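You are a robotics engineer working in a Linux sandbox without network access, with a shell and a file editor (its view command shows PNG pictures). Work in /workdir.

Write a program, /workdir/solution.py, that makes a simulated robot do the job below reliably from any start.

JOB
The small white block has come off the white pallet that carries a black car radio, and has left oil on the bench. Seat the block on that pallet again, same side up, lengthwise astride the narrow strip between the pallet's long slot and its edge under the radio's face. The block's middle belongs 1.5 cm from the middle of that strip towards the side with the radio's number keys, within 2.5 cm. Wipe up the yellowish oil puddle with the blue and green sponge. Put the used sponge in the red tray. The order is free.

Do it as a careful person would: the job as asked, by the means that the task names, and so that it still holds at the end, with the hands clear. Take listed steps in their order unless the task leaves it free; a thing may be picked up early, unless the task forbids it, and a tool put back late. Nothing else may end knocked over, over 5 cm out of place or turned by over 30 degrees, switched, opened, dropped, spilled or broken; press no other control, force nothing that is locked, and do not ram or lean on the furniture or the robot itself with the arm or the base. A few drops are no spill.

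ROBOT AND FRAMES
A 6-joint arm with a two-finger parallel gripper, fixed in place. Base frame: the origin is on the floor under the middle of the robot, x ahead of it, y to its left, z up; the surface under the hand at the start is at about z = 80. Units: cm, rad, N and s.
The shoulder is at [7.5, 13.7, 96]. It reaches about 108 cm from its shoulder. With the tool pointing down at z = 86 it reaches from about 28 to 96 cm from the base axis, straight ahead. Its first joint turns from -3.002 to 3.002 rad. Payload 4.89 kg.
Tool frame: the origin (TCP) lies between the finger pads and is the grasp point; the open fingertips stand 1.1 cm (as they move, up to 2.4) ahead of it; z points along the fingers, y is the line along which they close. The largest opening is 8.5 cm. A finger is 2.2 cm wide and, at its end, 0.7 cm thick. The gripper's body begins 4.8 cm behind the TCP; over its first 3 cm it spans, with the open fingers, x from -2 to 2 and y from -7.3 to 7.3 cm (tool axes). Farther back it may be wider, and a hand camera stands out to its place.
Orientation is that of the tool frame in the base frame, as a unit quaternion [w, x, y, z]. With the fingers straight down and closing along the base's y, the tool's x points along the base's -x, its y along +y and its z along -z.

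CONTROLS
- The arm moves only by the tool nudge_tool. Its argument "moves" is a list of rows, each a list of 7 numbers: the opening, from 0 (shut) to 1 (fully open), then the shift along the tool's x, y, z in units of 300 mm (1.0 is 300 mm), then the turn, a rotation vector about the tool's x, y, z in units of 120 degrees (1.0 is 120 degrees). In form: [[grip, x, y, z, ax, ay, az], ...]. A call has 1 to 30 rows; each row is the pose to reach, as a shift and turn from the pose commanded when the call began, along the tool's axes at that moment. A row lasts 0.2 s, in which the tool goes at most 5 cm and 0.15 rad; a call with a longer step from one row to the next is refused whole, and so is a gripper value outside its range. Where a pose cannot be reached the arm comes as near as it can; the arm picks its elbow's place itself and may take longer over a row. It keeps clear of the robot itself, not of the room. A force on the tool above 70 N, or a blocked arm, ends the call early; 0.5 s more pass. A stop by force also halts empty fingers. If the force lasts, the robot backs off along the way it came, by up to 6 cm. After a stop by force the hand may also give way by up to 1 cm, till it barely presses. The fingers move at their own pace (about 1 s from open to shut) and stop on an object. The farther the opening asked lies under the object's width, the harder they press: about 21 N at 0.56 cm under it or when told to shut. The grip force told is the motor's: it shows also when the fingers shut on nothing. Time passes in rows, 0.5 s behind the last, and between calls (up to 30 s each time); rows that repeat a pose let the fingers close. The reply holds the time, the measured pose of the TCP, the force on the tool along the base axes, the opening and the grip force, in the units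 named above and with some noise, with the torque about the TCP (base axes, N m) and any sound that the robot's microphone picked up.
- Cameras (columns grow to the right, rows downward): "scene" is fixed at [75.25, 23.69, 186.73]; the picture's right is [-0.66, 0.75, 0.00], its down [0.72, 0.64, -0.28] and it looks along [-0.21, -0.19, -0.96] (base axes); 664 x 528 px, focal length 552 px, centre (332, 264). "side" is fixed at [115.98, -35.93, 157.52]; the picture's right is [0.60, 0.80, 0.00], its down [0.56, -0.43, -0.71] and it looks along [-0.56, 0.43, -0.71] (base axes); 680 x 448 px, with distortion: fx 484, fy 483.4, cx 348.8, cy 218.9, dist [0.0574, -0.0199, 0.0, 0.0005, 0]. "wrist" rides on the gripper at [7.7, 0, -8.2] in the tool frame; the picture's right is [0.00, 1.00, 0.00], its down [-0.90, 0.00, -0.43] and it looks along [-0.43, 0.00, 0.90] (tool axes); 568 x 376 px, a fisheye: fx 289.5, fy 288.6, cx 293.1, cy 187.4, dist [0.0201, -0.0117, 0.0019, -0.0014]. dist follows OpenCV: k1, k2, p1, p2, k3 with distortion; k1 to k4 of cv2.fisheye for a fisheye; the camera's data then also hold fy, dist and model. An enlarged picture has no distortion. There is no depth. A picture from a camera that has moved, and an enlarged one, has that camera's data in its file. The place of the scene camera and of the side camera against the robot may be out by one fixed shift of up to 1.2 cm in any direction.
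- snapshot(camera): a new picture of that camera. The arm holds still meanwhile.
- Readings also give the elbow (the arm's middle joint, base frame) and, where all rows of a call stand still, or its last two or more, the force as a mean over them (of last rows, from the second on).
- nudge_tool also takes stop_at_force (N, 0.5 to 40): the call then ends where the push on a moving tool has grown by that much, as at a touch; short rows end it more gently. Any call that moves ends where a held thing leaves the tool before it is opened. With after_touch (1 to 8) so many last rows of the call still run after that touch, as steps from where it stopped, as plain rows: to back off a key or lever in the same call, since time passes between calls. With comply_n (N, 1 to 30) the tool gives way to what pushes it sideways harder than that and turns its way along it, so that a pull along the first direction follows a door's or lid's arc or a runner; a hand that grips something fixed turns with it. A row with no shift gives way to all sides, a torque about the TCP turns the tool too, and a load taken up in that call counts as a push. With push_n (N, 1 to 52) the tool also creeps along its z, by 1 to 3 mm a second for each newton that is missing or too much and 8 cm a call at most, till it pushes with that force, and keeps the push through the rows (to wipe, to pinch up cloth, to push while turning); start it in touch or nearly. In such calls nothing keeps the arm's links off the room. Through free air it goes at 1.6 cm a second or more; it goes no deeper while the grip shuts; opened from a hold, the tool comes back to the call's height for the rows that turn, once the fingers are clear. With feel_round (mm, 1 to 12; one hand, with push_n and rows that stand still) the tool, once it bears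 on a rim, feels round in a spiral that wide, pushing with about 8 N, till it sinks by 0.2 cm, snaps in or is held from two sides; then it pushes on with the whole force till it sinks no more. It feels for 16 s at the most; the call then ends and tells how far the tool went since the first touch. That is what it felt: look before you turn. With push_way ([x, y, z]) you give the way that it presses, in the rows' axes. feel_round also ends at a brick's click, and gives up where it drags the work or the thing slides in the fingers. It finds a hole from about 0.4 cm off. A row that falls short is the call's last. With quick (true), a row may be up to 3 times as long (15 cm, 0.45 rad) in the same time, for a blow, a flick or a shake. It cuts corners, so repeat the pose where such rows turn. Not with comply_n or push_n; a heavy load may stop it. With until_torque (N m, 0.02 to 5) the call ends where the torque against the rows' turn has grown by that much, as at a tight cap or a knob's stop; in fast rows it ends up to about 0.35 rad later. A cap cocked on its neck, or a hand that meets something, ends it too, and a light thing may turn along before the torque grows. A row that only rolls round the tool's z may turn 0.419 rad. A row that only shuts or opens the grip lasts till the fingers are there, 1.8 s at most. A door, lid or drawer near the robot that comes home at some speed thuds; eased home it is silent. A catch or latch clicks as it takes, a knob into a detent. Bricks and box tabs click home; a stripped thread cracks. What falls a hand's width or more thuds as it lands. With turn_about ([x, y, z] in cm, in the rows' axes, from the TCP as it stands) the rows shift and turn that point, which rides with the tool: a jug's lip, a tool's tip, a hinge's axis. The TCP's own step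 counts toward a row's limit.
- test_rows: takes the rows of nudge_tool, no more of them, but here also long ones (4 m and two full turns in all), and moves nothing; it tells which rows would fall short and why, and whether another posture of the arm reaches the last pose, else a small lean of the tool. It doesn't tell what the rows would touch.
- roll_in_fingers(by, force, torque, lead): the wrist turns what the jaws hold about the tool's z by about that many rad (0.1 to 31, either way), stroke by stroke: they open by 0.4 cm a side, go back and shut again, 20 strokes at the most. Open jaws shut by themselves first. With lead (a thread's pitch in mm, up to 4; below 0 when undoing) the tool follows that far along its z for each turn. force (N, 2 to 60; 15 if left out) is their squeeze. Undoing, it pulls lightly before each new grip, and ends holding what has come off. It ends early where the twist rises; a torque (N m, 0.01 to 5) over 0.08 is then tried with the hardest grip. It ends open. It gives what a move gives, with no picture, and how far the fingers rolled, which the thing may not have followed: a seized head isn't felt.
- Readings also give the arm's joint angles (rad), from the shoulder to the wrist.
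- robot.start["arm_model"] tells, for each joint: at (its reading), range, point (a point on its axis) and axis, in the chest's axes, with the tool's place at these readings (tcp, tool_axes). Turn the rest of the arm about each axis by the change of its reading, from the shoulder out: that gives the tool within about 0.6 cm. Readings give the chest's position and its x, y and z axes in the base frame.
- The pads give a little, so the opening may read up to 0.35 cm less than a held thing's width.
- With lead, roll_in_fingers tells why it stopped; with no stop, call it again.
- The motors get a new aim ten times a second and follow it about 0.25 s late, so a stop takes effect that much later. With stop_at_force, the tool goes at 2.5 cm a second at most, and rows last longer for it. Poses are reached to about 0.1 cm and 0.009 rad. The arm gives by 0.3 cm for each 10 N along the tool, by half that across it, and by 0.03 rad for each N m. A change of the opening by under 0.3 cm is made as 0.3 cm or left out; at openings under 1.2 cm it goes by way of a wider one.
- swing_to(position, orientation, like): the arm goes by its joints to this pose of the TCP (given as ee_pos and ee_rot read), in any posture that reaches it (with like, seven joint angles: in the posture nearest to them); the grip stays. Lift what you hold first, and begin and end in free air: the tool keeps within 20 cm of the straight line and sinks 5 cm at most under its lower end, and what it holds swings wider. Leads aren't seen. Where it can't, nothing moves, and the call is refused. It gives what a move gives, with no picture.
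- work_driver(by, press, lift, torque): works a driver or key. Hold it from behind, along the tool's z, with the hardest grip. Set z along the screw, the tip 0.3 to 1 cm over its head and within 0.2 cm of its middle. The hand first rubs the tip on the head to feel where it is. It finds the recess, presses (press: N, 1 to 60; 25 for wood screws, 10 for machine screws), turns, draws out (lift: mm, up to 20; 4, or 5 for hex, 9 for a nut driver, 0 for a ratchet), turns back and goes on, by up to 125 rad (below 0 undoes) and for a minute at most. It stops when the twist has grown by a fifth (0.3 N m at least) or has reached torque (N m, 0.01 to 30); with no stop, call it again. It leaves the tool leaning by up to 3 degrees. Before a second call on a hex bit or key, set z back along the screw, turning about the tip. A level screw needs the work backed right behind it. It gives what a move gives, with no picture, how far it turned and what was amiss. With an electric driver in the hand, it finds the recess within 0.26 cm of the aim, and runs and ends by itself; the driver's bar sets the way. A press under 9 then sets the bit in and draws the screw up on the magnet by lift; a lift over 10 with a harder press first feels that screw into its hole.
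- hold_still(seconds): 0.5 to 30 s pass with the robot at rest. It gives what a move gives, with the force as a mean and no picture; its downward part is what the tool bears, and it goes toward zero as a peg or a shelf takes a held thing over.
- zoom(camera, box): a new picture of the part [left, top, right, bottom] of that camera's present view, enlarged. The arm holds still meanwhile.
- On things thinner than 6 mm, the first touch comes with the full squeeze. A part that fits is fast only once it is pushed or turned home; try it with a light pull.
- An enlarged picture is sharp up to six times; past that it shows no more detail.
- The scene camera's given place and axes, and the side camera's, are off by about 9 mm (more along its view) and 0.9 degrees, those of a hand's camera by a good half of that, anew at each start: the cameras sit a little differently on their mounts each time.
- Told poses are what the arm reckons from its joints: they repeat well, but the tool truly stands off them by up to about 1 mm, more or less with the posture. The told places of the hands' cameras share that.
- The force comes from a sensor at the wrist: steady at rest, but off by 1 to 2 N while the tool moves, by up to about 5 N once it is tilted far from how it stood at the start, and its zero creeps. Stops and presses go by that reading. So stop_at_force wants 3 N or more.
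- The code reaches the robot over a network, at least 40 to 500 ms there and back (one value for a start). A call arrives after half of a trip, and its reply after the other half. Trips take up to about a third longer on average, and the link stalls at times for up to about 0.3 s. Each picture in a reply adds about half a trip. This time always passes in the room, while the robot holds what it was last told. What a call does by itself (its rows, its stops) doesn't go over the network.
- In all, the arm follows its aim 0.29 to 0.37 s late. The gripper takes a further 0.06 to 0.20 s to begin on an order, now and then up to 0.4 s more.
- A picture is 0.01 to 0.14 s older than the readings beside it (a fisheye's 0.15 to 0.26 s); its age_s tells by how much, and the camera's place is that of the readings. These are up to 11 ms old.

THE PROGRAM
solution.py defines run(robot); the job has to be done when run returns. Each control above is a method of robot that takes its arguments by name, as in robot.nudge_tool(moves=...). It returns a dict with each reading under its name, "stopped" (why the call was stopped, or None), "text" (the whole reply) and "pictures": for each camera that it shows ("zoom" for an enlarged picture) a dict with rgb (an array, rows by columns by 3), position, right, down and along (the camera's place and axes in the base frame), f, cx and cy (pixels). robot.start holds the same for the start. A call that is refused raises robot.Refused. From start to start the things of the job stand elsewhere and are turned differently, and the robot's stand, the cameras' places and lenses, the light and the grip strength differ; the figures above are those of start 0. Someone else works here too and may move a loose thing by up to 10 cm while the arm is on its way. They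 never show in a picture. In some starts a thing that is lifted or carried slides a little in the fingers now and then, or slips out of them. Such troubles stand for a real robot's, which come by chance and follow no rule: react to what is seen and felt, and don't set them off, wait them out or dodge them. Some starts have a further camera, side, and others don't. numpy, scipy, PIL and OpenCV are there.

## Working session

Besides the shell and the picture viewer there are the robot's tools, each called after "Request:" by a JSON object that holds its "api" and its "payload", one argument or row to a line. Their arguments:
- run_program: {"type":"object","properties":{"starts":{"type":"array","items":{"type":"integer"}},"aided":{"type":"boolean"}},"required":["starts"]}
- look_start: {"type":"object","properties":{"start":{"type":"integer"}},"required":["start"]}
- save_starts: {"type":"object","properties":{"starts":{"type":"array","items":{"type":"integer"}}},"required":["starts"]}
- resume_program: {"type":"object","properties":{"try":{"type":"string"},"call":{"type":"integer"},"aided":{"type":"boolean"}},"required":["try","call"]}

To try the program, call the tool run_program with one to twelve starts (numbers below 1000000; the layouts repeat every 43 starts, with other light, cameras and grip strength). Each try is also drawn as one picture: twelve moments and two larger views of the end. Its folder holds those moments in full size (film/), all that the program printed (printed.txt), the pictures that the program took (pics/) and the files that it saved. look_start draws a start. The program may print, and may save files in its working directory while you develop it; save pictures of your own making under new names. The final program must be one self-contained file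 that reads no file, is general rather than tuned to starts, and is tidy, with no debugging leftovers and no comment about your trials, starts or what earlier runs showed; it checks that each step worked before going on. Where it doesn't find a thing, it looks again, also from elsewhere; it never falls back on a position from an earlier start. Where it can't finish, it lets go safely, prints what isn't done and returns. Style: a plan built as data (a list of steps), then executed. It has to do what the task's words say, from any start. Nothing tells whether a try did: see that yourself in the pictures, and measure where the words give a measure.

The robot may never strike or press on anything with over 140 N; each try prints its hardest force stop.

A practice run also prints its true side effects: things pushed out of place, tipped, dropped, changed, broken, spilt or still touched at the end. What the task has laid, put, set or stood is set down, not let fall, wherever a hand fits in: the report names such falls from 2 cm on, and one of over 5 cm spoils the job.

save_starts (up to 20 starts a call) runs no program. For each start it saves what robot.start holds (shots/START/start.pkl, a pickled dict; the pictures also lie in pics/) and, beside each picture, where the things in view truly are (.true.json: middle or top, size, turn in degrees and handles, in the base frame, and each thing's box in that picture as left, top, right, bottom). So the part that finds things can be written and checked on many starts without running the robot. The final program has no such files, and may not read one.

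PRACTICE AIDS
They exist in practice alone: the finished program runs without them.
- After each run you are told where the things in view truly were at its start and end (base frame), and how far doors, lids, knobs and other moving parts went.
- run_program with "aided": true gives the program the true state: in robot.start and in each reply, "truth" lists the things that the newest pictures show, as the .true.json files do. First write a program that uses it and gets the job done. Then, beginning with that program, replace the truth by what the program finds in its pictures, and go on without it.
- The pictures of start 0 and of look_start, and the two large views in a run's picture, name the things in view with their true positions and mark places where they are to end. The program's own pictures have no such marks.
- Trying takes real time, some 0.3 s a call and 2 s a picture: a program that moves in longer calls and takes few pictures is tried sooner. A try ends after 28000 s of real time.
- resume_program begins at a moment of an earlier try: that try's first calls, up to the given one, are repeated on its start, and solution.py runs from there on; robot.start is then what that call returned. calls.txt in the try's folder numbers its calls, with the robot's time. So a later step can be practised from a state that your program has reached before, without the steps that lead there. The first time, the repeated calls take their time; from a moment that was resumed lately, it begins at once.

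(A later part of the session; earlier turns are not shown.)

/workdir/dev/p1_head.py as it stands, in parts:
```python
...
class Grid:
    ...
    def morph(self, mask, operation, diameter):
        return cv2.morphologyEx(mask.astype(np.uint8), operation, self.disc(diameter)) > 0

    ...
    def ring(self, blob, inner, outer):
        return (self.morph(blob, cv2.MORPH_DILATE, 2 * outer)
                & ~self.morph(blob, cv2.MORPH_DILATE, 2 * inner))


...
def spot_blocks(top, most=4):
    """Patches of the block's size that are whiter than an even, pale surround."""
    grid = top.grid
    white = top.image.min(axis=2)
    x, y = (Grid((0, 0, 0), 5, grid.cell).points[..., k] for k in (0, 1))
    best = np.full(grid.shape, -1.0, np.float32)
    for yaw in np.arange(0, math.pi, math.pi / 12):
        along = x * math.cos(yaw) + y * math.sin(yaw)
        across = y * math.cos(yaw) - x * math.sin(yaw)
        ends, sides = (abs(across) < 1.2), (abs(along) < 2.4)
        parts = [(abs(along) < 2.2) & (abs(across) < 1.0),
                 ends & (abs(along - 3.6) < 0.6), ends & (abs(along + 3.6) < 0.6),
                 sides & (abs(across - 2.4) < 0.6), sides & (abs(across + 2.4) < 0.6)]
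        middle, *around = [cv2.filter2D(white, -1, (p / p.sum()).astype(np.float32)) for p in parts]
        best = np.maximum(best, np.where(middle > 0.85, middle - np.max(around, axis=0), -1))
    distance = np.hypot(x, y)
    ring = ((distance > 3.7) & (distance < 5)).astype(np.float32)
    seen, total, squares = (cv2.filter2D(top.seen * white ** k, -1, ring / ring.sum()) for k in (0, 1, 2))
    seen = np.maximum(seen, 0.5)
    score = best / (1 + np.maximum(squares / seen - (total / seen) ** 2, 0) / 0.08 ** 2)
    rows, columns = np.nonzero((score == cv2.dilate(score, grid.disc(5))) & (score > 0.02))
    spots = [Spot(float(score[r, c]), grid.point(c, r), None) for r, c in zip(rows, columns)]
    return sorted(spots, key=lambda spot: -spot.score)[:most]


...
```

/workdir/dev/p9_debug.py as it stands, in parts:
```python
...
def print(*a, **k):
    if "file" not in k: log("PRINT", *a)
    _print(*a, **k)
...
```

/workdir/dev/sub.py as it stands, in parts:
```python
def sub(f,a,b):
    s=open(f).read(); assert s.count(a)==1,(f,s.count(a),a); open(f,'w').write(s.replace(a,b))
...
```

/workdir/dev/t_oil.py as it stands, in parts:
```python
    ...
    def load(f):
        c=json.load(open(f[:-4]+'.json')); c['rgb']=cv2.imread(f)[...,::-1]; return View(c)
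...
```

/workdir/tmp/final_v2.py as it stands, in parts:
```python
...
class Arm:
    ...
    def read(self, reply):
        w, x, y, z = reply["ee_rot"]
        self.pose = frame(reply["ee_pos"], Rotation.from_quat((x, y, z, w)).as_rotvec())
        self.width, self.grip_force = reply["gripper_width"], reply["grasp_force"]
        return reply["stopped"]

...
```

```bash
cd /workdir && cat dev/p4_job.py | head -420
```

```text
# ---------------------------------------------------------------- getting about and looking

Load = namedtuple("Load", "name points ignore heights")
NO_LOAD = Load(None, np.empty((0, 3)), (), (BENCH + 9, BENCH + 15, BENCH + 21))

OPEN_HAND_HIDES = ((-2.0, -0.28, 0.11), (0.28, 2.0, 0.11))
FULL_HAND_HIDES = ((-2.0, 2.0, 0.11),)
WHOLE_BENCH = Grid((20, 0, BENCH + 1), 105, 0.25)
TOUR = ((-0.6, 46), (0, 66), (-0.6, 66), (0.3, 46), (0.6, 66), (1.3, 60), (-1.2, 60))
DETOURS = ((0, 0), (-5, 0), (0, 6), (0, -6), (5, 0), (-10, 0), (-7, 10), (-7, -10), (10, 0), (-18, 0))


def squared(hold):
    """The block's pose in the tool frame, centred and set square as the closing fingers leave it."""
    x, y = hold[:3, 0] * (1, 0, 1), np.sign(hold[:3, 1]) * (0, 1, 0)
    x /= np.linalg.norm(x)
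    return np.vstack([np.column_stack([x, y, np.cross(x, y), hold[:3, 3] * (1, 0, 1)]), hold[3]])


def block_load(hold):
    return Load("block", place(hold, BLOCK_CORNERS), (), (BENCH + 1.5, BENCH + 5.0, BENCH + 7.0))


def sponge_load(hold, size):
    points = box_filling((-size[0] / 2, -size[1] / 2, 0), (size[0] / 2, size[1] / 2, size[2]), 1.6)
    return Load("sponge", place(hold, points), ("sponge", "oil"), (BENCH + 2.0, BENCH + 5.2, BENCH + 7.3))


def cheapest(options, what):
    """The choice of the cheapest of these (cost, choice) pairs."""
    cost, choice = min(options, key=lambda option: option[0], default=(math.inf, None))
    log("choose", what, round(cost, 2))
    if cost == math.inf:
        raise NoWay(f"there is no safe way to {what}")
    return choice


class Hand:
    """Takes the tool and its load safely from place to place, and looks about with it."""

    def __init__(self, robot):
        self.robot = robot
        self.arm = Arm(robot)
        self.room = Surroundings()
        self.load = NO_LOAD
        self.mount = np.eye(4)
        self.lens = View(robot.start["pictures"]["wrist"])
        self.camera = np.linalg.inv(self.arm.pose) @ self.lens.told
        self.first_views = [View(picture, hidden=OPEN_HAND_HIDES if name == "wrist" else ())
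                            for name, picture in robot.start["pictures"].items()]
        self.last_seen = {}

    def risk(self, poses, opening, load=NO_LOAD):
        if not self.arm.reaches(poses):
            return math.inf
        points = np.vstack([hand_points(opening), load.points])
        return self.room.risk(np.vstack([place(pose, points) for pose in poses]), load.ignore)

    @staticmethod
    def raised(pose, height, opening, load=NO_LOAD):
        """A pose drawn back along the fingers until fingers and load are above a height."""
        lowest = place(pose, np.vstack([fingertip_points(opening), load.points]))[:, 2].min()
        return drawn_back(pose, max(height - lowest, 0) / -pose[2, 2])

    def route(self, start, goal, opening, load):
        """The risk and the poses of the best way up from a pose and over to above another."""
        best = (math.inf, None)
        ends = [self.room.from_seat(pose[:3, 3])[0] for pose in (start, goal)]
        for (rank, height), detour in product(enumerate(load.heights), DETOURS):
            cost = 0.25 * rank + 0.01 * math.hypot(*detour)
            if cost >= best[0]:
                continue
            first, last = (self.raised(pose, height, opening, load) for pose in (start, goal))
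            middle = shifted(self.arm.blend(first, last, [0.5])[0], self.room.seat[:3, :2] @ detour)
            if load.name and any(detour) and self.room.from_seat(middle[:3, 3])[0] < min(*ends, -35):
                continue
            cost += self.risk(self.arm.between([first, middle, last], 2.0, 0.2), opening, load)
            if cost < best[0]:
                best = (cost, [first, middle, last])
        return best

    def travel(self, goal):
        """Goes to a pose in free air."""
        way = cheapest([self.route(self.arm.pose, goal, self.arm.opening, self.load)], "get there")
        if self.load.name is None:
            self.arm.move(*way, goal)
        elif self.load.name == "sponge":
            self.arm.move(*way, goal, pace=2.5, turn=0.1)
        elif self.arm.move(*way, goal, pace=1.0, turn=0.08, stop_at_force=12.0):
            raise Setback("the hand met something on its way")

    def grasp(self, pose, squeeze, load):
        """Goes down to a pose from just above it and closes the fingers."""
        if self.arm.feel(pose, pace=0.5):
            if np.linalg.norm(self.arm.pose[:3, 3] - pose[:3, 3]) > 0.6:
                raise Setback(f"the fingers met something on their way down to the {load.name}")
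            self.arm.move(drawn_back(self.arm.pose, 0.5))
        self.load = load
        self.arm.jaws(squeeze)
        if not self.arm.holds:
            raise Setback(f"the fingers missed the {load.name}")

    def lower(self, floor):
        """Sinks until the load or a finger touches; tells how high the load then should be."""
        def height(points):
            return place(self.arm.pose, points)[:, 2].min() - floor

        depth = max(height(self.load.points) + 0.6, height(fingertip_points(self.arm.width)) - 0.5)
        self.arm.feel(shifted(self.arm.pose, -depth * UP), pace=0.25 if self.load.name == "block" else 0.5)
        return height(self.load.points)

    def release(self, opening):
        self.load = NO_LOAD
        self.arm.jaws(opening)

    def release_sponge(self, floor):
        """Opens wide and rises a little. If the sponge hangs on a fingertip, it is stripped off."""
        low = self.arm.pose
        for _ in range(3):
            self.release(FULL_OPENING)
            self.arm.move(shifted(low, 4.5 * UP), pace=1.0)
            top = Overhead(self.wide_view(), Grid((*low[:2, 3], floor + 3), 12, 0.25))
            log("sponge looks", top.sponge.sum() * top.grid.cell ** 2)
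            if top.sponge.sum() * top.grid.cell ** 2 < 100:
                return
            depth = place(low, fingertip_points(FULL_OPENING))[:, 2].min() - floor - 1.2
            self.arm.feel(shifted(low, -depth * UP), pace=0.5)
            self.arm.jaws(SPONGE_SIZES[0][1] - 0.5)
        self.release(FULL_OPENING)

    def withdraw(self):
        """Draws the empty hand out along its fingers, towards the shoulder if it lacks room, and opens it."""
        out = self.raised(self.arm.pose, BENCH + 9, self.arm.opening)
        ends = (shifted(out, -k * heading(self.arm.bearing(out[:3, 3]))) for k in range(0, 11, 2))
        end = next((pose for pose in ends if self.risk([pose], FULL_OPENING) < math.inf), out)
        self.arm.move(out if self.arm.reaches([out]) else end, end, pace=2.0)
        if self.arm.opening < FULL_OPENING:
            self.arm.jaws(FULL_OPENING)

    def let_go(self):
        """Sets down what is held, on a clear place if it can be reached, and clears the hand."""
        self.arm.settle()
        if self.load.name:
            spotter = spot_blocks if self.load.name == "block" else spot_sponges
            if self.arm.holds:
                with suppress(Setback, self.robot.Refused):
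                    pose = self.raised(self.arm.pose, self.load.heights[0], self.arm.opening, self.load)
                    spot = self.room.free_spots(pose[:3, 3], self.arm)[0]
                    self.travel(shifted(pose, (*(spot - pose[:3, 3])[:2], 0)))
                with suppress(Setback, self.robot.Refused):
                    self.lower(BENCH)
            self.last_seen[spotter] = np.array([*place(self.arm.pose, self.load.points).mean(axis=0)[:2], BENCH + 1])
        if self.load.name == "sponge":
            self.release_sponge(BENCH)
        elif self.load.name == "block":
            self.release(self.arm.opening + 2.5)
        self.withdraw()

    def is_clear(self):
        """Whether the hand is empty, well above the bench and well away from the radio."""
        points = place(self.arm.pose, hand_points(self.arm.opening))
        return (not self.arm.holds and points[:, 2].min() > BENCH + 20
                and self.room.from_seat(points)[:, 0].max() < RADIO_FACE - 12)

    def park(self):
        position = place(self.room.seat, (-30, 0, 28))
        self.travel(tool_pose(position, self.arm.bearing(position)))

    def vantage(self, target, standoff, yaw=None):
        """A pose that points the fingers at a target, as upright and as near to this yaw as can be."""
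        bearing = self.arm.bearing(target)
        yaw = bearing if yaw is None else yaw
        options = []
        for turn, lean, towards in product((0, 0.3, -0.3, 0.6, -0.6, 1.2, -1.2), np.arange(0, 0.76, 0.15),
                                           (bearing, yaw_of(self.room.seat))):
            cost = abs(turn) + lean
            if all(cost < option[0] for option in options):
                pose = drawn_back(tool_pose_towards(target, yaw + turn, lean, towards), standoff)
                options.append((cost + 3 * self.risk([pose], FULL_OPENING), pose))
        return cheapest(options, "look at it")

    def wide_view(self):
        self.arm.settle()
        full = self.load.name == "sponge"
        picture = self.robot.snapshot(camera="wrist")["pictures"]["wrist"]
        view = View(picture, self.mount, FULL_HAND_HIDES if full else OPEN_HAND_HIDES, full)
        if self.room.seat is not None:
            self.room.add(view)
        return view

    def view_from_above(self, target):
        aim = np.array([*target[:2], BENCH + 1]) - 2.5 * heading(self.arm.bearing(target))
        self.travel(self.vantage(aim, 22.0))
        return self.wide_view()

    def close_up(self, target, half):
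        """An enlarged picture of what lies within half of a target."""
        self.arm.settle()
        camera = self.arm.pose @ self.camera @ self.mount
        size = np.array(self.lens.rgb.shape[1::-1])
        half = min(self.lens.focal[0] * half / np.linalg.norm(target - camera[:3, 3]), size[1] / 2 - 1)
        centre = np.clip(self.lens.project(target, camera), half, size - 1 - half)
        box = [int(value) for value in (*(centre - half), *(centre + half))]
        return CloseUp(self.robot.zoom(camera="wrist", box=box)["pictures"]["zoom"], self.mount, target)

    def tour(self):
        """New pictures from all cameras, one set for each stop of the hand's tour over the bench."""
        middle = 0.0 if self.room.seat is None else self.arm.bearing(self.room.seat[:3, 3]) - 0.2
        fixed = [name for name in self.robot.start["pictures"] if name != "wrist"]
        for turn, radius in TOUR:
            stop = tool_pose(self.arm.shoulder + radius * heading(middle + turn) + 18 * UP, middle + turn, 0.1)
            if self.room.seat is None:
                self.arm.move(self.raised(self.arm.pose, BENCH + 24, FULL_OPENING), stop)
            else:
                with suppress(NoWay):
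                    self.travel(stop)
            yield [self.wide_view()] + [View(self.robot.snapshot(camera=name)["pictures"][name]) for name in fixed]

    def sightings(self, spotter):
        """Places where a thing may be: where it was seen last and round there, then what the cameras suggest."""
        if spotter in self.last_seen:
            ring = [self.last_seen[spotter] + 7.5 * heading(angle) for angle in np.arange(6) * math.tau / 6]
            for position in [self.last_seen[spotter], *filter(self.within_reach, ring)]:
                yield Spot(1.0, position, None)
        for views in chain([] if spotter in self.last_seen else [self.first_views], self.tour()):
            spots = [spot for view in views for spot in spotter(Overhead(view, WHOLE_BENCH))
                     if self.within_reach(spot.position)]
            tried = []
            for spot in sorted(spots, key=lambda spot: -spot.score):
                if len(tried) < 3 and all(np.linalg.norm(spot.position - other) > 8 for other in tried):
                    tried.append(spot.position)
                    log("sighting", spotter.__name__, round(spot.score, 2), np.round(spot.position, 1))
                    yield spot

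    def search(self, spotter, examine, name):
        """Examines one sighting after the other; gives the first thing that is confirmed."""
        for spot in self.sightings(spotter):
            with suppress(NoWay):
                found = examine(spot)
                if found is not None:
                    return found
        raise Setback(f"the {name} was not found")

    def within_reach(self, position):
        """Whether a place is in the arm's range and, once the seat is known, on the bench before it."""
        if not 25 < self.arm.radius(position) < 112:
            return False
        if self.room.seat is None:
            return True
        x, y, _ = self.room.from_seat(position)
        return -60 < x < SLOT_FAR and abs(y) < 55


# ---------------------------------------------------------------- the block

class BlockWork:
    """Finds the pallet and the block, and brings the one onto the other."""

    SPARE, SQUEEZE = 1.7, 0.75
    BY_ENDS, BY_SIDES = (0.0, math.pi), (math.pi / 2, -math.pi / 2)
    SEATING_LEANS = (0.36, 0.28, 0.45)
    LEANS = np.arange(-0.72, 0.55, 0.12)
    BEFORE_SEAT = frame((-4.5, 0.0, 1.6))

    def __init__(self, hand):
        self.hand, self.arm, self.room = hand, hand.arm, hand.room
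        self.calibrated = False
        self.block = self.views = self.destination = self.hold = None

    def pallet_is_measured(self):
        return self.calibrated

    def fit_pallet(self, standoff, turn, radius):
        slot = place(self.room.seat, PALLET.middle)
        self.hand.travel(self.hand.vantage(slot, standoff, yaw_of(self.room.seat) + turn))
        view = self.hand.close_up(slot, 8.0 + radius)
        poses = [self.room.seat @ frame(turn=(0, 0, yaw)) for yaw in np.arange(-0.03, 0.031, 0.005) * radius]
        fit = recognise(PALLET, poses, view, radius, FREE, 3)[0]
        log("pallet", round(fit.share, 2), describe(fit.pose))
        return fit, view

    def examine_seat(self, spot):
        self.room.seat, seat = spot.detail, None
        try:
            fit, _ = self.fit_pallet(24.0, 0.0, 5.0)
            if fit.share > 0.6:
                seat = level((*fit.pose[:2, 3], BENCH), yaw_of(fit.pose))
        finally:
            self.room.seat = seat
        return seat

    def find_pallet(self):
        self.room.seat = None
        self.hand.search(spot_seats, self.examine_seat, "pallet with the radio")

    def measure_pallet(self):
        """Looks at the slot with the hand turned three ways, which also tells how its camera sits."""
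        matches = []
        for turn in (0.7, -0.1, -0.9):
            fit, view = self.fit_pallet(13.0, turn, 2.0)
            if fit.share < 0.7:
                raise Setback("the pallet's slot could not be made out")
            matches.append(view.match(PALLET, fit.pose, 0.1))
        mount, seat, error = solve_mount(PALLET, matches, self.room.seat)
        log("mount", np.round(mount[:3, 3], 2), np.round(turn_between(np.eye(4), mount), 4), describe(seat), round(error, 2))
        if error > 1.5:
            raise Setback("the views of the pallet's slot disagree")
        self.hand.mount, self.calibrated = mount, True
        self.room.seat = level((*seat[:2, 3], BENCH), yaw_of(seat))

    def shape_at(self, position):
        return BLOCK_BEHIND_RAIL if abs(self.room.from_seat(position)[0]) < 1.2 else BLOCK

    def block_candidates(self, view, position, radius):
        foot = np.array([*position[:2], self.room.ground(position)])
        poses = [resting_block(foot, yaw, roll) for roll in RESTING_ROLLS for yaw in np.arange(0, math.tau, 0.1)]
        fits = recognise(self.shape_at(position), poses, view, radius, FREE)
        return [fit for fit in fits if fit.share > 0.6 and fit.score > 3]

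    def fit_block(self, poses, views):
        """The pose that best fits these views; one flat on the bench is preferred to a tilted one."""
        shape = self.shape_at(place(poses[0], BLOCK.middle))
        free = max((measure(shape, pose, views, FREE) for pose in poses), key=lambda fit: fit.score)
        roll = min(RESTING_ROLLS, key=lambda roll: abs(wrap(roll - roll_of(free.pose))))
        flat = resting_block((*place(free.pose, BLOCK.middle)[:2], BENCH), yaw_of(free.pose), roll)
        flat = measure(shape, flat, views, RESTING)
        log("fits", round(free.score, 1), round(free.share, 2), describe_block(free.pose), "flat", round(flat.score, 1), round(flat.share, 2))
        return flat.pose if flat.score > 0.7 * free.score else free.pose

    def share_shown(self, block, view):
        """How much of the edges of a block at this pose shows in a view."""
        return measure(self.shape_at(place(block, BLOCK.middle)), block, [view], FIXED).share

    def is_supported(self, block):
        corners = place(block, BLOCK_CORNERS)
        return (corners[:, 2].min() > BENCH - 0.6 and (corners[:, 2] - self.room.ground(corners)).min() < 0.7
                and self.room.from_seat(corners)[:, 0].max() < RADIO_FACE + 1)

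    def recognise_block(self, position):
        """Looks at a place from where the hand is and, if the block seems to be there, from the side."""
        first = self.hand.close_up(position, 8.0)
        fits = self.block_candidates(first, position, 5.0)
        log("first look", np.round(position, 1), [(round(f.score, 1), round(f.share, 2)) for f in fits[:2]])
        if not fits:
            return None
        position = place(fits[0].pose, BLOCK.middle)
        bearing = self.arm.bearing(position)
        turn = 0.8 if wrap(yaw_of(fits[0].pose) - bearing) > 0 else -0.8
        self.hand.travel(self.hand.vantage(position, 12.0, bearing + turn))
        views = [first, self.hand.close_up(position, 5.0)]
        fits += self.block_candidates(views[1], position, 2.0)
        block = self.fit_block([fit.pose for fit in fits], views)
        share = min(self.share_shown(block, view) for view in views)
        log("two looks", round(share, 2), describe_block(block))
        return (block, views) if share > 0.73 and self.is_supported(block) else None

    def examine_block(self, spot):
        """Looks for the block at a spot, then at the white patches that show round it."""
        view = self.hand.view_from_above(spot.position)
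        lookout = self.arm.pose
        others = spot_blocks(Overhead(view, Grid((*spot.position[:2], BENCH + 1.5), 22, 0.2)))
        log("others", [(round(other.score, 2), np.round(other.position[:2])) for other in others])
        others = [other for other in others if other.score > 0.04 and self.hand.within_reach(other.position)]
        for candidate in [spot] + others[:2]:
            with suppress(NoWay):
                if not np.allclose(self.arm.pose, lookout, atol=0.1):
                    self.hand.travel(lookout)
                found = self.recognise_block(candidate.position)
                if found:
                    return found
        return None

    def find_block(self):
        self.block, self.views = self.hand.search(spot_blocks, self.examine_block, "block")
        self.hand.last_seen[spot_blocks] = place(self.block, BLOCK.middle)

    def block_is_seated(self):
        self.find_block()
        x, y, z = self.room.from_seat(self.block[:3, 3])
        askew = np.linalg.norm(turn_between(self.room.seat, self.block))
        log("seated?", round(x, 2), round(y, 2), round(z, 2), round(askew, 3))
        return abs(x + 0.1) < 0.3 and abs(y) < 1.2 and abs(z) < 0.3 and askew < 0.08

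    def grip(self, block, turn, lean):
        """The tool pose that takes the block as deep as the ground lets the fingertips go, and the width held."""
        pose = tool_pose(place(block, BLOCK_GRIP), yaw_of(block) + turn, lean)
        across = place(np.linalg.inv(pose) @ block, BLOCK_CORNERS)[:, 1]
        width = np.ptp(across)
        pose = pose @ frame((0.0, across.min() + width / 2, 0.8 - fingertip(width)))
        points = np.vstack([fingertip_points(width), fingertip_points(width + self.SPARE)])
        for _ in range(60):
            tips = place(pose, points)
            if (tips[:, 2] - self.room.ground(tips)).min() > 0.18:
                break
            pose = drawn_back(pose, 0.04)
        return pose, width

    def handling_risk(self, pose, width):
        return self.hand.risk([pose, drawn_back(pose, 4.5), drawn_back(pose, 9.5)], width + self.SPARE)

    def transfers(self):
        """Ways to move the block, as (cost, the tool's turn against it, lean, where it then is).

        It goes straight to the seat where the grip for that can be had. Otherwise it goes to a
        clear place, where it is stood up as far as the wrist can roll it, and faced to the seat.
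        Where its ends are out of reach, it is taken there by its sides.
        """
        roll, facing = roll_of(self.block), yaw_of(self.room.seat)
        if abs(roll) < 0.35:
            for rank, lean in enumerate(self.SEATING_LEANS):
                yield 0.2 * rank, 0.0, lean - roll, self.room.seat @ self.BEFORE_SEAT
        wanted = 0.0 if abs(roll) < 2.3 else -math.pi / 2
        amiss = abs(wrap(roll - wanted))
        spot = self.room.free_spots(self.block[:3, 3], self.arm)[0]
        for turn, taken, left in product(self.BY_ENDS, self.LEANS, self.LEANS):
            rolled = roll + (taken - left) * math.cos(turn)
            if abs(wrap(rolled - wanted)) < amiss + 0.07:
                cost = 1.5 + 3 * abs(wrap(rolled - wanted)) + 0.3 * (abs(taken) + abs(left))
                yield cost, turn, taken, resting_block(spot, facing, rolled)
```

```bash
cd /workdir && cat dev/p4_job.py | tail -n +421; cat dev/t_38.py; cat dev/t_spot.py; cat dev/t_oil.py
```

```text
        for turn, lean in product(self.BY_SIDES, self.LEANS):
            yield 2.5 + 3 * amiss + 0.6 * abs(lean), turn, lean, resting_block(spot, facing, roll)

    def plan_transfer(self):
        options = [(math.inf, None)]
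        for cost, turn, lean, destination in sorted(self.transfers(), key=lambda transfer: transfer[0]):
            least = min(option[0] for option in options)
            if cost >= least:
                break
            grip, width = self.grip(self.block, turn, lean)
            hold = np.linalg.inv(grip) @ self.block
            goal = destination @ np.linalg.inv(hold)
            cost += self.handling_risk(grip, width) + self.handling_risk(goal, width)
            cost += 0.1 * abs(self.arm.posture(goal) - self.arm.posture(grip))[3]
            if cost < least:
                cost += self.hand.route(grip, goal, width, block_load(hold))[0]
                options.append((cost, (turn, lean, destination)))
        return cheapest(options, "take the block")

    def take_block(self):
        turn, lean, self.destination = self.plan_transfer()
        log("transfer", round(turn, 2), round(lean, 2), describe_block(self.destination))
        grip, width = self.grip(self.block, turn, lean)
        self.hand.travel(drawn_back(grip, 4.5))
        self.arm.jaws(width + self.SPARE)
        view = self.hand.close_up(place(self.block, BLOCK.middle), 4.5)
        block = self.fit_block([self.block], self.views + [view])
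        log("hover", round(self.share_shown(block, view), 2), describe_block(block))
        if self.share_shown(block, view) < 0.65:
            raise Setback("the block is no longer where it was")
        grip, width = self.grip(block, turn, lean + wrap(roll_of(self.block) - roll_of(block)) * math.cos(turn))
        self.arm.move(drawn_back(grip, 2.5), pace=1.0)
        self.hand.grasp(grip, width - self.SQUEEZE, block_load(np.linalg.inv(grip) @ block))
        hold = np.linalg.inv(self.arm.pose) @ block
        self.hold = squared(hold) if turn in self.BY_ENDS else hold
        if abs(self.arm.width - width) > 0.45:
            raise Setback("the fingers hold the block askew")

    def carry_block(self):
        goal = self.destination @ np.linalg.inv(self.hold)
        self.hand.travel(self.hand.raised(goal, BENCH + 1.5, self.arm.width, self.hand.load))

    def measure_hold(self):
        """Looks how the block sits in the fingers now."""
        expected = self.arm.pose @ self.hold
        view = self.hand.close_up(place(expected, BLOCK.middle), 4.5)
        poses = [nudged(expected, BLOCK.middle, np.array([0, 0, -sunk, 0, roll, 0]))
                 for sunk, roll in product((0, 0.3, 0.6, 0.9, 1.2), (-0.3, -0.15, 0, 0.15, 0.3))]
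        fits = [measure(BLOCK, expected, [view], HELD)] + recognise(BLOCK, poses, view, 0.6, HELD)
        fit = max((fit for fit in fits if screw_shows(fit.pose, view)), key=lambda fit: fit.score, default=None)
        log("hold", *((round(fit.share, 2), round(np.linalg.norm(place(fit.pose, BLOCK.middle) - place(expected, BLOCK.middle)), 2), describe_block(fit.pose), "expected", describe_block(expected)) if fit else ("none", "-")))
        if fit is None or fit.share < 0.62:
            self.hand.load = block_load(shifted(self.hold, (0.0, 0.0, 1.5)))
            raise Setback("the block has slid too far in the fingers")
        self.hold = squared(np.linalg.inv(self.arm.pose) @ fit.pose)
        self.hand.load = block_load(self.hold)

    def bring_to_seat(self):
        """Takes the leg over the rail and up to the pallet's edge, low enough to follow that edge down."""
        self.measure_hold()
        way = [self.room.seat @ frame((x, 0, z)) @ np.linalg.inv(self.hold)
               for x, z in ((-3.0, 1.3), (-0.7, 0.85), (0.45, 0.8), (0.0, 0.0))]
        if self.hand.risk(way, BLOCK_LENGTH) == math.inf:
            raise Setback("the block sits too far askew in the fingers")
        if self.arm.move(*way[:2], pace=0.5, turn=0.05, stop_at_force=6.0):
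            raise Setback("the block met something on its way to the seat")
        self.arm.feel(way[2], pace=0.1)
        log("edge at", np.round(self.room.from_seat((self.arm.pose @ self.hold)[:3, 3]), 2))

    def set_block_down(self):
        if self.room.from_seat(self.destination[:3, 3])[0] > RAIL_NEAR:
            self.bring_to_seat()
        self.hand.lower(BENCH)
        log("set down at", round(place(self.arm.pose, self.hand.load.points)[:, 2].min() - BENCH, 2), describe_block(self.arm.pose @ self.hold))
        self.hand.last_seen[spot_blocks] = place(self.arm.pose @ self.hold, BLOCK.middle)
        self.hand.release(self.arm.width + 1.2)
        self.hand.withdraw()


# ---------------------------------------------------------------- the oil and the sponge

class SpongeWork:
    """Wipes up the oil and lays the sponge in the tray."""

    PRESSURE = 6.0

    def __init__(self, hand):
        self.hand, self.arm, self.room = hand, hand.arm, hand.room
        self.puddle = self.oil = self.tray = self.hold = self.size = None
        self.laid_down = False

    def fit_tray(self, view, near):
        top = Overhead(view, Grid((*near[:2], BENCH + 3), 28, 0.2))
        covers = top.sponge | top.grid.morph(top.red, cv2.MORPH_CLOSE, 6.0)
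        fit = fit_box(top, top.red, covers, TRAY_SIZE, near)
        log("tray", fit and (describe(fit.pose), round(fit.match, 2), round(fit.seen, 2)))
        if fit is None or fit.match < 0.8 or fit.seen < 0.03:
            return False
        self.tray = fit.pose
        self.hand.last_seen[spot_trays] = fit.pose[:3, 3]
        return True

    def examine_tray(self, spot):
        view = self.hand.view_from_above(spot.position)
        return view if self.fit_tray(view, spot.position) else None

    def find_tray(self):
        return self.hand.search(spot_trays, self.examine_tray, "red tray")

    def fit_sponge(self, view, near):
        top = Overhead(view, Grid((*near[:2], BENCH + 2), 22, 0.15))
        fits = [fit_box(top, top.sponge, top.red, size, spot.position)
                for spot in spot_sponges(top) for size in SPONGE_SIZES]
        fit = max(filter(None, fits), key=lambda fit: fit.match, default=None)
        log("sponge", fit and (describe(fit.pose), fit.size, round(fit.match, 2), round(fit.seen, 2)))
        if fit is None or fit.match < 0.75 or fit.seen < 0.4:
            return None
        self.hand.last_seen[spot_sponges] = fit.pose[:3, 3]
        return fit

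    def examine_sponge(self, spot):
        return self.fit_sponge(self.hand.view_from_above(spot.position), spot.position)

    def examine_puddle(self, spot):
        top = Overhead(self.hand.view_from_above(spot.position), Grid((*spot.position[:2], BENCH), 18, 0.15))
        puddles = [puddle for puddle in spot_puddles(top) if puddle.score > 0.15]
        log("puddles", [(round(p.score, 2), np.round(p.position, 1), np.round(np.ptp(p.detail, axis=0), 1)) for p in puddles])
        return max(puddles, key=lambda puddle: puddle.score).detail if puddles else None

    def pose_beside_puddle(self):
        """A pose from which the camera sees the puddle's place past the sponge in the fingers."""
        middle = np.array([*self.puddle.mean(axis=0), self.arm.pose[2, 3]])
        options = []
        for yaw, side in product(np.arange(0, math.tau, math.pi / 6), (12.0, -12.0)):
            pose = tool_pose(place(level(middle, yaw), (4.5, side, 0)), yaw)
            pose = self.hand.raised(pose, BENCH + 2.5, self.arm.opening, self.hand.load)
            change = self.arm.posture(pose) - self.arm.posture(self.arm.pose)
            cost = 0.2 * abs(change[3]) + 0.03 * np.linalg.norm(pose[:3, 3] - self.arm.pose[:3, 3])
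            cost += 0.2 * max(-42 - self.room.from_seat(pose[:3, 3])[0], 0)
            options.append((cost + self.hand.risk([pose], self.arm.opening, self.hand.load), pose))
        return cheapest(options, "look at the wiped place")

    def oil_is_gone(self):
        if self.puddle is None:
            self.puddle = self.oil = self.hand.search(spot_puddles, self.examine_puddle, "oil puddle")
            self.find_tray()
            return False
        middle = np.array([*self.puddle.mean(axis=0), BENCH])
        if self.hand.load.name:
            self.hand.travel(self.pose_beside_puddle())
            view = self.hand.wide_view()
        else:
            view = self.hand.view_from_above(middle)
        grid = Grid(middle, 16, 0.15)
        top = Overhead(view, grid)
        place_of_puddle = cv2.fillConvexPoly(np.zeros(grid.shape, np.uint8),
                                             np.round(grid.pixels(self.puddle)).astype(np.int32), 1) > 0
        left = grid.morph(top.oil(), cv2.MORPH_OPEN, 0.45) & grid.morph(place_of_puddle, cv2.MORPH_DILATE, 6.0)
        shown = (top.seen & ~top.sponge)[place_of_puddle].mean()
        log("oil left", round(left.sum() * grid.cell ** 2, 2), "seen", round(shown, 2))
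        if left.sum() * grid.cell ** 2 > 0.3:
            self.oil = grid.points[left][:, :2]
            return False
        return shown > 0.85

    def sponge_grip(self, sponge):
        """The tool pose that takes the sponge across its width, and how wide to open for it."""
        options, height = [], max(sponge.size[2] - 2.9, 3.1)
        for flip, along, spare, lean in product((0, math.pi), (0, 1, -1, 2, -2), (2.5, 1.2, 0.6), (0, 0.2, -0.2)):
            cost = 0.2 * abs(along) + 0.2 * (2.5 - spare) + 3 * abs(lean)
            pose = tool_pose(place(sponge.pose, (along, 0, height)), yaw_of(sponge.pose) + flip, lean)
            cost += 0.1 * abs(self.arm.posture(pose)[3])
            if all(cost < option[0] for option in options):
                opening = min(sponge.size[1] + spare, FULL_OPENING)
                way = [pose, drawn_back(pose, 8.0)]
                cost += self.hand.risk(way, opening, NO_LOAD._replace(ignore=("sponge", "oil")))
                if self.tray is not None and self.inside_tray(sponge.pose[:3, 3]):
                    cost = 0.0 if self.arm.reaches(way) else math.inf
                    cost += 0.1 * abs(along) - min(self.tray_clearance(place(pose, hand_points(opening))), 0.3)
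                options.append((cost, (pose, opening)))
        return cheapest(options, "take the sponge")

    def take_sponge(self):
        if self.hand.load.name:
            return
        first = self.hand.search(spot_sponges, self.examine_sponge, "sponge")
        grip, opening = self.sponge_grip(first)
        self.hand.travel(drawn_back(grip, 8.0))
        sponge = self.fit_sponge(self.hand.wide_view(), first.pose[:3, 3])
        if sponge is None or np.linalg.norm(sponge.pose[:3, 3] - first.pose[:3, 3]) > 2.0:
            raise Setback("the sponge is no longer where it was")
        grip, opening = self.sponge_grip(sponge)
        self.arm.move(drawn_back(grip, 8.0))
        if opening < FULL_OPENING:
            self.arm.jaws(opening)
        self.arm.move(drawn_back(grip, 3.5))
        self.hold, self.size, self.laid_down = np.linalg.inv(grip) @ sponge.pose, sponge.size, False
        self.hand.grasp(grip, 0.75 * self.size[1], sponge_load(self.hold, self.size))
        self.arm.move(shifted(self.arm.pose, 2.0 * UP), pace=1.0)

    def plan_strokes(self):
        """The tool's way to and fro over the oil, with the sponge's long side leading."""
        options = []
        for yaw in np.arange(0, math.tau, math.pi / 12):
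            across, along = self.oil @ heading(yaw)[:2], self.oil @ heading(yaw + math.pi / 2)[:2]
            spare = max(np.ptp(across) - self.size[0] + 2.0, 0)
            lanes = (across.min() + across.max()) / 2 + np.linspace(-spare, spare, 3) / 2
            ends = along.min() - self.size[1] / 2 - 0.7, along.max() + self.size[1] / 2 + 0.7
            for first, last in (ends, ends[::-1]):
                stops = [(lanes[0], first), (lanes[0], last), (lanes[2], last), (lanes[2], first),
                         (lanes[1], first), (lanes[1], last)]
                way = [level((0, 0, BENCH), yaw) @ frame((x, y, 0)) @ np.linalg.inv(self.hold) for x, y in stops]
                change = self.arm.posture(way[0]) - self.arm.posture(self.arm.pose)
                cost = 0.1 * abs(change[3]) + 0.01 * np.linalg.norm(way[0][:3, 3] - self.arm.pose[:3, 3])
                cost += 0.1 * spare + 0.2 * max(-46 - min(self.room.from_seat(pose[:3, 3])[0] for pose in way), 0)
                swept = self.arm.between(way[1::-1] + way[2:4], 2.0, 0.2)
                options.append((cost + self.hand.risk(swept, self.arm.opening, self.hand.load), way))
        return cheapest(options, "wipe")

    def wipe(self):
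        way = self.plan_strokes()
        self.hand.travel(shifted(way[0], 2.0 * UP))
        if self.hand.lower(BENCH) > 1.9:
            raise Setback("the sponge met something above the bench")
        for pose in way[1:]:
            self.arm.move(shifted(pose, UP * (self.arm.pose[2, 3] - pose[2, 3])), pace=1.0, push_n=self.PRESSURE)
        self.arm.move(shifted(way[-1], 2.0 * UP), pace=1.0)

    def inside_tray(self, position):
        return (abs(place(np.linalg.inv(self.tray), position)[:2]) < np.array(TRAY_SIZE[:2]) / 2).all()

    def tray_clearance(self, points):
        """How far points over the tray keep from its walls."""
        local = place(np.linalg.inv(self.tray), points)
        inward = (np.array(TRAY_SIZE[:2]) / 2 - TRAY_WALL - abs(local[:, :2])).min(axis=1)
        return np.maximum(inward, local[:, 2] - TRAY_SIZE[2]).min()

    def pose_over_tray(self):
        """The pose from which the sponge sinks into the tray with the most room and the least lean."""
        points = np.vstack([hand_points(FULL_OPENING), self.hand.load.points])
        points, middle = points[points[:, 2] > -9], self.tray[:3, 3]
        options = []
        for lean, turn in product(np.arange(0, 0.65, 0.08), np.arange(0, math.tau, math.pi / 12)):
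            pose = tool_pose_towards(middle, yaw_of(self.tray) + turn, lean, self.arm.bearing(middle))
            sponge = place(pose, self.hand.load.points)
            pose = shifted(pose, middle - (*sponge.mean(axis=0)[:2], sponge[:, 2].min() - TRAY_WALL))
            cost = lean + 0.03 * abs(self.arm.posture(pose) - self.arm.posture(self.arm.pose))[3]
            for x, y in product(range(-3, 4), (-0.5, 0, 0.5)):
                low = shifted(pose, self.tray[:3, :2] @ (x, y))
                high = shifted(low, UP * (TRAY_SIZE[2] + 1.5))
                if self.arm.reaches([low, high]):
                    room = min(self.tray_clearance(place(low, points)), 1.2)
                    options.append((cost + 0.02 * abs(x) - room, high))
        return cheapest(options, "reach into the tray")

    def carry_to_tray(self):
        """Carries the sponge low until it is near the tray, then over it, and looks that it is still there."""
        if self.tray is None:
            raise Setback("the tray's place is not known")
        away = (self.arm.pose[:3, 3] - self.tray[:3, 3]) * (1, 1, 0)
        if np.linalg.norm(away) > 24:
            near = shifted(self.arm.pose, away * (19 / np.linalg.norm(away) - 1))
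            if self.hand.risk([near], self.arm.opening, self.hand.load) == 0:
                self.hand.travel(near)
        for _ in range(3):
            self.hand.travel(self.pose_over_tray())
            tray = self.tray
            if not self.fit_tray(self.hand.wide_view(), tray[:3, 3]):
                break
            corners = box_points(TRAY_SIZE)
            gaps = np.linalg.norm(place(tray, corners)[:, None] - place(self.tray, corners), axis=2).min(axis=1)
            if gaps.max() < 1.0:
                self.tray = tray
                return
        self.tray = None
        raise Setback("the tray is no longer where it was")

    def lay_sponge_down(self):
        height = self.hand.lower(BENCH + TRAY_WALL)
        log("sponge down at", round(height, 2))
        if height > 2.2:
            raise Setback("the sponge caught on the tray's rim")
        self.hand.last_seen[spot_sponges], self.laid_down = self.tray[:3, 3], True
        self.hand.release_sponge(BENCH + TRAY_WALL)
        self.arm.move(shifted(self.arm.pose, 2.5 * UP), pace=1.0)
        self.hand.withdraw()

    def sponge_is_in_tray(self):
        if self.hand.load.name:
            return False
        view = self.find_tray()
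        grid = Grid((*self.tray[:2, 3], BENCH + TRAY_SIZE[2]), 16, 0.2)
        sponge = grid.morph(Overhead(view, grid).sponge, cv2.MORPH_OPEN, 1.0)
        beyond = (abs(place(np.linalg.inv(self.tray), grid.points)[..., :2]) - np.array(TRAY_SIZE[:2]) / 2).max(axis=2)
        sponge = max(grid.blobs(sponge, 1, 200), key=lambda blob: blob[beyond < 0].sum(), default=sponge)
        within, over = (sponge[part].sum() * grid.cell ** 2 for part in (beyond < 0.6, beyond >= 0.6))
        log("sponge in tray", round(within, 1), round(over, 1))
        return self.laid_down and within > 15 and over < 2.0


# ---------------------------------------------------------------- the plan

Step = namedtuple("Step", "goal holds actions tries vital", defaults=(False,))


def make_plan(hand):
    """Each step has a check, and actions that are repeated until that check holds."""
    block, sponge = BlockWork(hand), SpongeWork(hand)
    seat_block = [block.take_block, block.carry_block, block.set_block_down]
    return [
        Step("the pallet is found and measured", block.pallet_is_measured,
             [block.find_pallet, block.measure_pallet], tries=3, vital=True),
        Step("the block is seated on the pallet", block.block_is_seated, seat_block, tries=12),
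        Step("the oil is wiped up", sponge.oil_is_gone, [sponge.take_sponge, sponge.wipe], tries=7),
        Step("the sponge is laid in the red tray", sponge.sponge_is_in_tray,
             [sponge.take_sponge, sponge.carry_to_tray, sponge.lay_sponge_down], tries=6),
        Step("the block is in its seat at the end", block.block_is_seated, seat_block, tries=3),
        Step("the hand is clear of the work", hand.is_clear, [hand.park], tries=2),
    ]


def carry_out(step, hand):
    """Tells whether the step's goal holds. After any setback the hand lets go before it tries again."""
    for tries_left in range(step.tries, -1, -1):
        try:
            if step.holds():
                return True
            for action in step.actions if tries_left else ():
                action()
        except Exception as setback:
            print(f"setback: {setback}")
            log(trace(setback))
            with suppress(Setback, hand.robot.Refused):
                hand.let_go()
    return False


def run(robot):
    hand = Hand(robot)
    plan, done = make_plan(hand), []
    for step in plan:
        if carry_out(step, hand):
            done.append(step)
        elif step.vital:
            break
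    with suppress(Setback, robot.Refused):
        hand.let_go()
    for step in plan:
        print(f"{'done' if step in done else 'NOT done'}: {step.goal}")
import sys,glob,json,cv2,numpy as np,os
exec(open('/workdir/tmp/final_v2.py').read())
def load(f):
    c=json.load(open(f[:-4]+'.json')); c['rgb']=cv2.imread(f)[...,::-1]; return View(c,hidden=OPEN_HAND_HIDES if 'wrist' in f else ())
inv=np.linalg.inv(level((47.4,71.1,80),math.pi/2))
for f in sorted(glob.glob('/workdir/runs/023_start38/pics/*.png'))[:50]:
    if 'zoom' in f: continue
    print(f[-14:],[(round(s.score,3),*np.round(place(inv,s.position)[:2]).tolist()) for s in spot_blocks(Overhead(load(f),WHOLE_BENCH),8)])
print(place(inv,(52.2,43.8,81)))
ims=[]
for n in ('000_scene','000_side','115_wrist'):
    v=load(f'/workdir/runs/023_start38/pics/{n}.png'); g=Grid((52,44,81),14,.25); t=Overhead(v,g)
    ims.append((np.clip(t.image,0,1.3)/1.3*255).astype('u1')[...,::-1])
cv2.imwrite('/workdir/tmp/a.png',cv2.resize(np.hstack(ims),None,fx=4,fy=4,interpolation=0))
import sys,pickle,json,time,glob
exec(open('dev/p1_head.py').read())
G=Grid((45,0,81.),100,.25) 
G=Grid((20,0,81.),105,.25)
for i in (list(range(20))+list(range(43,63)) if len(sys.argv)<2 else map(int,sys.argv[1:])):
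    d=pickle.load(open(f'shots/{i}/start.pkl','rb')); T={}
    for f in glob.glob(f'shots/{i}/pics/*.true.json'):
        for t in json.load(open(f))['things']: T[t['name']]=t
    tr={'tray':T['reject tray']['centre'],'sp':T['sponge']['centre'],'seat':T['pallet front edge']['top'],'blk':T['small white edge block']['centre']}
    for cam in ('scene','side'):
        t0=time.time(); top=Overhead(View(d['pictures'][cam]),G); out=[]
        for k,fn in dict(tray=spot_trays,sp=spot_sponges,seat=spot_seats,blk=spot_blocks,oil=spot_puddles).items():
            s=sorted(fn(top),key=lambda s:-s.score)
            if k=='oil': out.append('oil '+' '.join('%.2f(%.0f,%.0f)'%(q.score,*q.position[:2]) for q in s[:3]))
            else: out.append(k+' '+' '.join('%.2f/%.0f'%(q.score,np.hypot(*(q.position[:2]-tr[k][:2]))) for q in s[:2])+(' y%.0f'%wrap(yaw_of(s[0].detail)-math.radians(T['pallet front edge']['yaw']+90)).__mul__(57.3) if k=='seat' and s else ''))
        print(i,cam[:2],'|'.join(out))
print(time.time()-t0)
import sys,glob,json,cv2,numpy as np,os
sys.path.insert(0,'/workdir')
src=open('/workdir/tmp/final_v2.py').read(); exec(src)
tiles=[]
for r in sys.argv[1:]:
  for d in sorted(glob.glob(f'/workdir/runs/{int(r):03d}_start*'),key=lambda d:int(d.split('start')[1])):
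    def load(f):
        c=json.load(open(f[:-4]+'.json')); c['rgb']=cv2.imread(f)[...,::-1]; return View(c)
    v=load(d+'/pics/000_scene.png')
    ws=sorted(glob.glob(d+'/pics/*_wrist.png'))
    best=None
    for f in ws[1:]:
        w=load(f); w.hidden=OPEN_HAND_HIDES
        for p in spot_puddles(Overhead(w,WHOLE_BENCH)):
            k=np.linalg.norm(w.eye-p.position)
            if p.score>.3 and (best is None or k<best[0]): best=(k,p.position,w,f)
    g=Grid((*best[1][:2],80),9,.1)
    def warp(w): return cv2.remap(w.rgb,w.project(g.points).astype(np.float32),None,cv2.INTER_LINEAR)[...,::-1].astype('u1')
    later=[load(f) for f in ws if f>best[3]]
    def clean(w):
        w.hidden=OPEN_HAND_HIDES; t=Overhead(w,Grid((*best[1][:2],80),4.5,.2)); return (t.seen&~t.sponge&~t.dark).mean()>.97
    # the last picture that shows the puddle's place unhidden
    after=[w for w in later if clean(w)][-1]
    a,b=warp(best[2]),warp(after); im=np.ascontiguousarray(np.vstack([a,b])); cv2.putText(im,d.split('start')[1],(3,18),0,.6,(0,0,255),2); tiles.append(im)
n=6 if len(tiles)<=12 else 8
while len(tiles)%n: tiles.append(tiles[0]*0)
cv2.imwrite('/workdir/tmp/oil.png',np.vstack([np.hstack([np.pad(t,((3,3),(3,3),(0,0))) for t in tiles[i:i+n]]) for i in range(0,len(tiles),n)]))
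```

```bash
cd /workdir && cp -r dev dev_bak4 && cat dev/sub.py && cat build.py && python3 - <<'E'
exec(open('dev/sub.py').read())
sub(p1,'''    seen, total, squares = (cv2.filter2D(top.seen * white ** k, -1, ring / ring.sum()) for k in (0, 1, 2))
    seen = np.maximum(seen, 0.5)
''','''    bare = top.seen & ~grid.morph(top.red | top.sponge, cv2.MORPH_DILATE, 2.0)
    seen, total, squares = (cv2.filter2D(bare * white ** k, -1, ring / ring.sum()) for k in (0, 1, 2))
    seen = np.maximum(seen, 0.4)
''')
E
cat > dev/t_spot2.py <<'E'
import sys,pickle,json,glob,cv2,numpy as np
old={};new={}
exec(open('/workdir/tmp/final_v2.py').read(),old); exec(open('/workdir/dev/p1_head.py').read(),new)
def ranks(m,pics,blk,seat):
    G=m['Grid']((20,0,81.),105,.25); inv=np.linalg.inv(seat); S=[]
    for n,p in pics.items():
        v=m['View'](p,hidden=old['OPEN_HAND_HIDES'] if n=='wrist' else ())
        for s in m['spot_blocks'](m['Overhead'](v,G)):
            x,y,_=m['place'](inv,s.position)
            if -60<x<2.95 and abs(y)<55: S.append(s)
    S.sort(key=lambda s:-s.score)
    t=[s.score for s in S if np.hypot(*(s.position[:2]-blk[:2]))<4]; f=[s.score for s in S if np.hypot(*(s.position[:2]-blk[:2]))>=4]
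    return max(t,default=0),max(f,default=0)
for d in sorted(glob.glob('shots/*'),key=lambda d:int(d.split('/')[1])):
    P=pickle.load(open(d+'/start.pkl','rb')); T={}
    for f in glob.glob(d+'/pics/*.true.json'):
        for t in json.load(open(f))['things']: T[t['name']]=t
    blk=np.array(T['small white edge block']['centre']); e=T['pallet front edge']
    seat=old['level']((*e['top'][:2],80),np.radians(e['yaw']+90))
    a,b=ranks(old,P['pictures'],blk,seat),ranks(new,P['pictures'],blk,seat)
    print(d[6:],len(P['pictures']),'old %.3f/%.3f new %.3f/%.3f'%(*a,*b),'<<<' if b[0]<1.5*b[1] else '')
E
ls shots
```

```text
def sub(f,a,b):
    s=open(f).read(); assert s.count(a)==1,(f,s.count(a),a); open(f,'w').write(s.replace(a,b))
p1,p2,p3,p4=[f'dev/{p}.py' for p in ('p1_head','p2_edges','p3_arm','p4_job')]
import sys,re
parts=''.join(open(f'dev/{p}.py').read().rstrip('\n')+'\n\n' for p in ('p1_head','p2_edges','p3_arm','p4_job')).rstrip('\n')+'\n'
if 'final' in sys.argv: parts=''.join(l for l in parts.splitlines(True) if not re.match(r'\s*log\(',l))
else: parts+=open('dev/p9_debug.py').read()
open('solution.py','w').write(parts); compile(parts,'solution.py','exec'); print(len(parts.splitlines()),'lines')
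0
1
10
11
12
13
14
15
16
17
18
19
2
3
4
43
44
45
46
47
48
49
5
50
51
52
53
54
55
56
57
58
59
6
60
61
62
7
8
9
```

Request:
{"api": "save_starts", "payload": {
  "starts": [23,24,25,26,27,28,29,30,31,32,33,34,35,36,37,38,39,40,41,42]
}}

```text
shots/23: start.pkl, pics/000_scene.true.json, pics/000_wrist.true.json, pics/000_side.true.json
shots/24: start.pkl, pics/000_scene.true.json, pics/000_wrist.true.json, pics/000_side.true.json
shots/25: start.pkl, pics/000_scene.true.json, pics/000_wrist.true.json, pics/000_side.true.json
shots/26: start.pkl, pics/000_scene.true.json, pics/000_wrist.true.json, pics/000_side.true.json
shots/27: start.pkl, pics/000_scene.true.json, pics/000_wrist.true.json, pics/000_side.true.json
shots/28: start.pkl, pics/000_scene.true.json, pics/000_wrist.true.json, pics/000_side.true.json
shots/29: start.pkl, pics/000_scene.true.json, pics/000_wrist.true.json, pics/000_side.true.json
shots/30: start.pkl, pics/000_scene.true.json, pics/000_wrist.true.json, pics/000_side.true.json
shots/31: start.pkl, pics/000_scene.true.json, pics/000_wrist.true.json, pics/000_side.true.json
shots/32: start.pkl, pics/000_scene.true.json, pics/000_wrist.true.json, pics/000_side.true.json
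shots/33: start.pkl, pics/000_scene.true.json, pics/000_wrist.true.json, pics/000_side.true.json
shots/34: start.pkl, pics/000_scene.true.json, pics/000_wrist.true.json, pics/000_side.true.json
shots/35: start.pkl, pics/000_scene.true.json, pics/000_wrist.true.json, pics/000_side.true.json
shots/36: start.pkl, pics/000_scene.true.json, pics/000_wrist.true.json, pics/000_side.true.json
shots/37: start.pkl, pics/000_scene.true.json, pics/000_wrist.true.json, pics/000_side.true.json
shots/38: start.pkl, pics/000_scene.true.json, pics/000_wrist.true.json, pics/000_side.true.json
shots/39: start.pkl, pics/000_scene.true.json, pics/000_wrist.true.json, pics/000_side.true.json
shots/40: start.pkl, pics/000_scene.true.json, pics/000_wrist.true.json, pics/000_side.true.json
shots/41: start.pkl, pics/000_scene.true.json, pics/000_wrist.true.json, pics/000_side.true.json
shots/42: start.pkl, pics/000_scene.true.json, pics/000_wrist.true.json, pics/000_side.true.json
```

```bash
cd /workdir && python3 dev/t_spot2.py
```

```text
0 3 old 0.214/0.039 new 0.214/0.121 
1 3 old 0.126/0.055 new 0.126/0.074 
2 3 old 0.151/0.053 new 0.151/0.061 
3 3 old 0.137/0.070 new 0.137/0.129 <<<
4 3 old 0.097/0.057 new 0.097/0.087 <<<
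5 3 old 0.189/0.034 new 0.189/0.195 <<<
6 3 old 0.215/0.051 new 0.215/0.191 <<<
7 3 old 0.217/0.037 new 0.217/0.110 
8 3 old 0.122/0.069 new 0.122/0.174 <<<
9 3 old 0.262/0.035 new 0.262/0.085 
10 3 old 0.134/0.060 new 0.134/0.183 <<<
11 3 old 0.139/0.063 new 0.139/0.071 
12 3 old 0.144/0.041 new 0.144/0.145 <<<
13 3 old 0.168/0.038 new 0.168/0.109 
14 3 old 0.151/0.035 new 0.151/0.135 <<<
15 3 old 0.203/0.098 new 0.203/0.098 
16 3 old 0.162/0.065 new 0.162/0.123 <<<
17 3 old 0.245/0.063 new 0.245/0.190 <<<
18 3 old 0.239/0.084 new 0.239/0.154 
19 3 old 0.245/0.060 new 0.245/0.123 
23 3 old 0.138/0.076 new 0.138/0.146 <<<
24 3 old 0.237/0.050 new 0.237/0.113 
25 3 old 0.191/0.094 new 0.191/0.094 
26 3 old 0.204/0.062 new 0.204/0.171 <<<
27 3 old 0.203/0.065 new 0.203/0.172 <<<
28 3 old 0.158/0.042 new 0.158/0.151 <<<
29 3 old 0.188/0.039 new 0.188/0.120 
30 3 old 0.223/0.029 new 0.223/0.123 
31 3 old 0.129/0.142 new 0.129/0.288 <<<
32 3 old 0.092/0.034 new 0.092/0.064 <<<
33 3 old 0.041/0.060 new 0.134/0.143 <<<
34 3 old 0.252/0.094 new 0.252/0.111 
35 3 old 0.298/0.062 new 0.298/0.142 
36 3 old 0.152/0.060 new 0.152/0.220 <<<
37 3 old 0.187/0.054 new 0.187/0.152 <<<
38 3 old 0.000/0.042 new 0.170/0.169 <<<
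39 3 old 0.126/0.053 new 0.126/0.120 <<<
40 3 old 0.112/0.065 new 0.112/0.175 <<<
41 3 old 0.238/0.024 new 0.238/0.139 
42 3 old 0.099/0.052 new 0.099/0.115 <<<
43 3 old 0.126/0.049 new 0.126/0.093 <<<
44 3 old 0.201/0.080 new 0.201/0.104 
45 3 old 0.197/0.075 new 0.197/0.131 
46 3 old 0.230/0.062 new 0.230/0.181 <<<
47 3 old 0.121/0.033 new 0.121/0.083 <<<
48 3 old 0.212/0.065 new 0.212/0.140 
49 3 old 0.179/0.036 new 0.179/0.211 <<<
50 3 old 0.179/0.069 new 0.179/0.116 
51 3 old 0.221/0.059 new 0.221/0.088 
52 3 old 0.259/0.042 new 0.259/0.094 
53 3 old 0.229/0.096 new 0.229/0.164 <<<
54 3 old 0.186/0.045 new 0.186/0.190 <<<
55 3 old 0.156/0.076 new 0.156/0.146 <<<
56 3 old 0.199/0.072 new 0.199/0.132 
57 3 old 0.198/0.061 new 0.198/0.177 <<<
58 3 old 0.166/0.037 new 0.166/0.178 <<<
59 3 old 0.256/0.040 new 0.256/0.150 
60 3 old 0.250/0.049 new 0.250/0.168 <<<
61 3 old 0.231/0.076 new 0.231/0.239 <<<
62 3 old 0.246/0.077 new 0.246/0.159 
```

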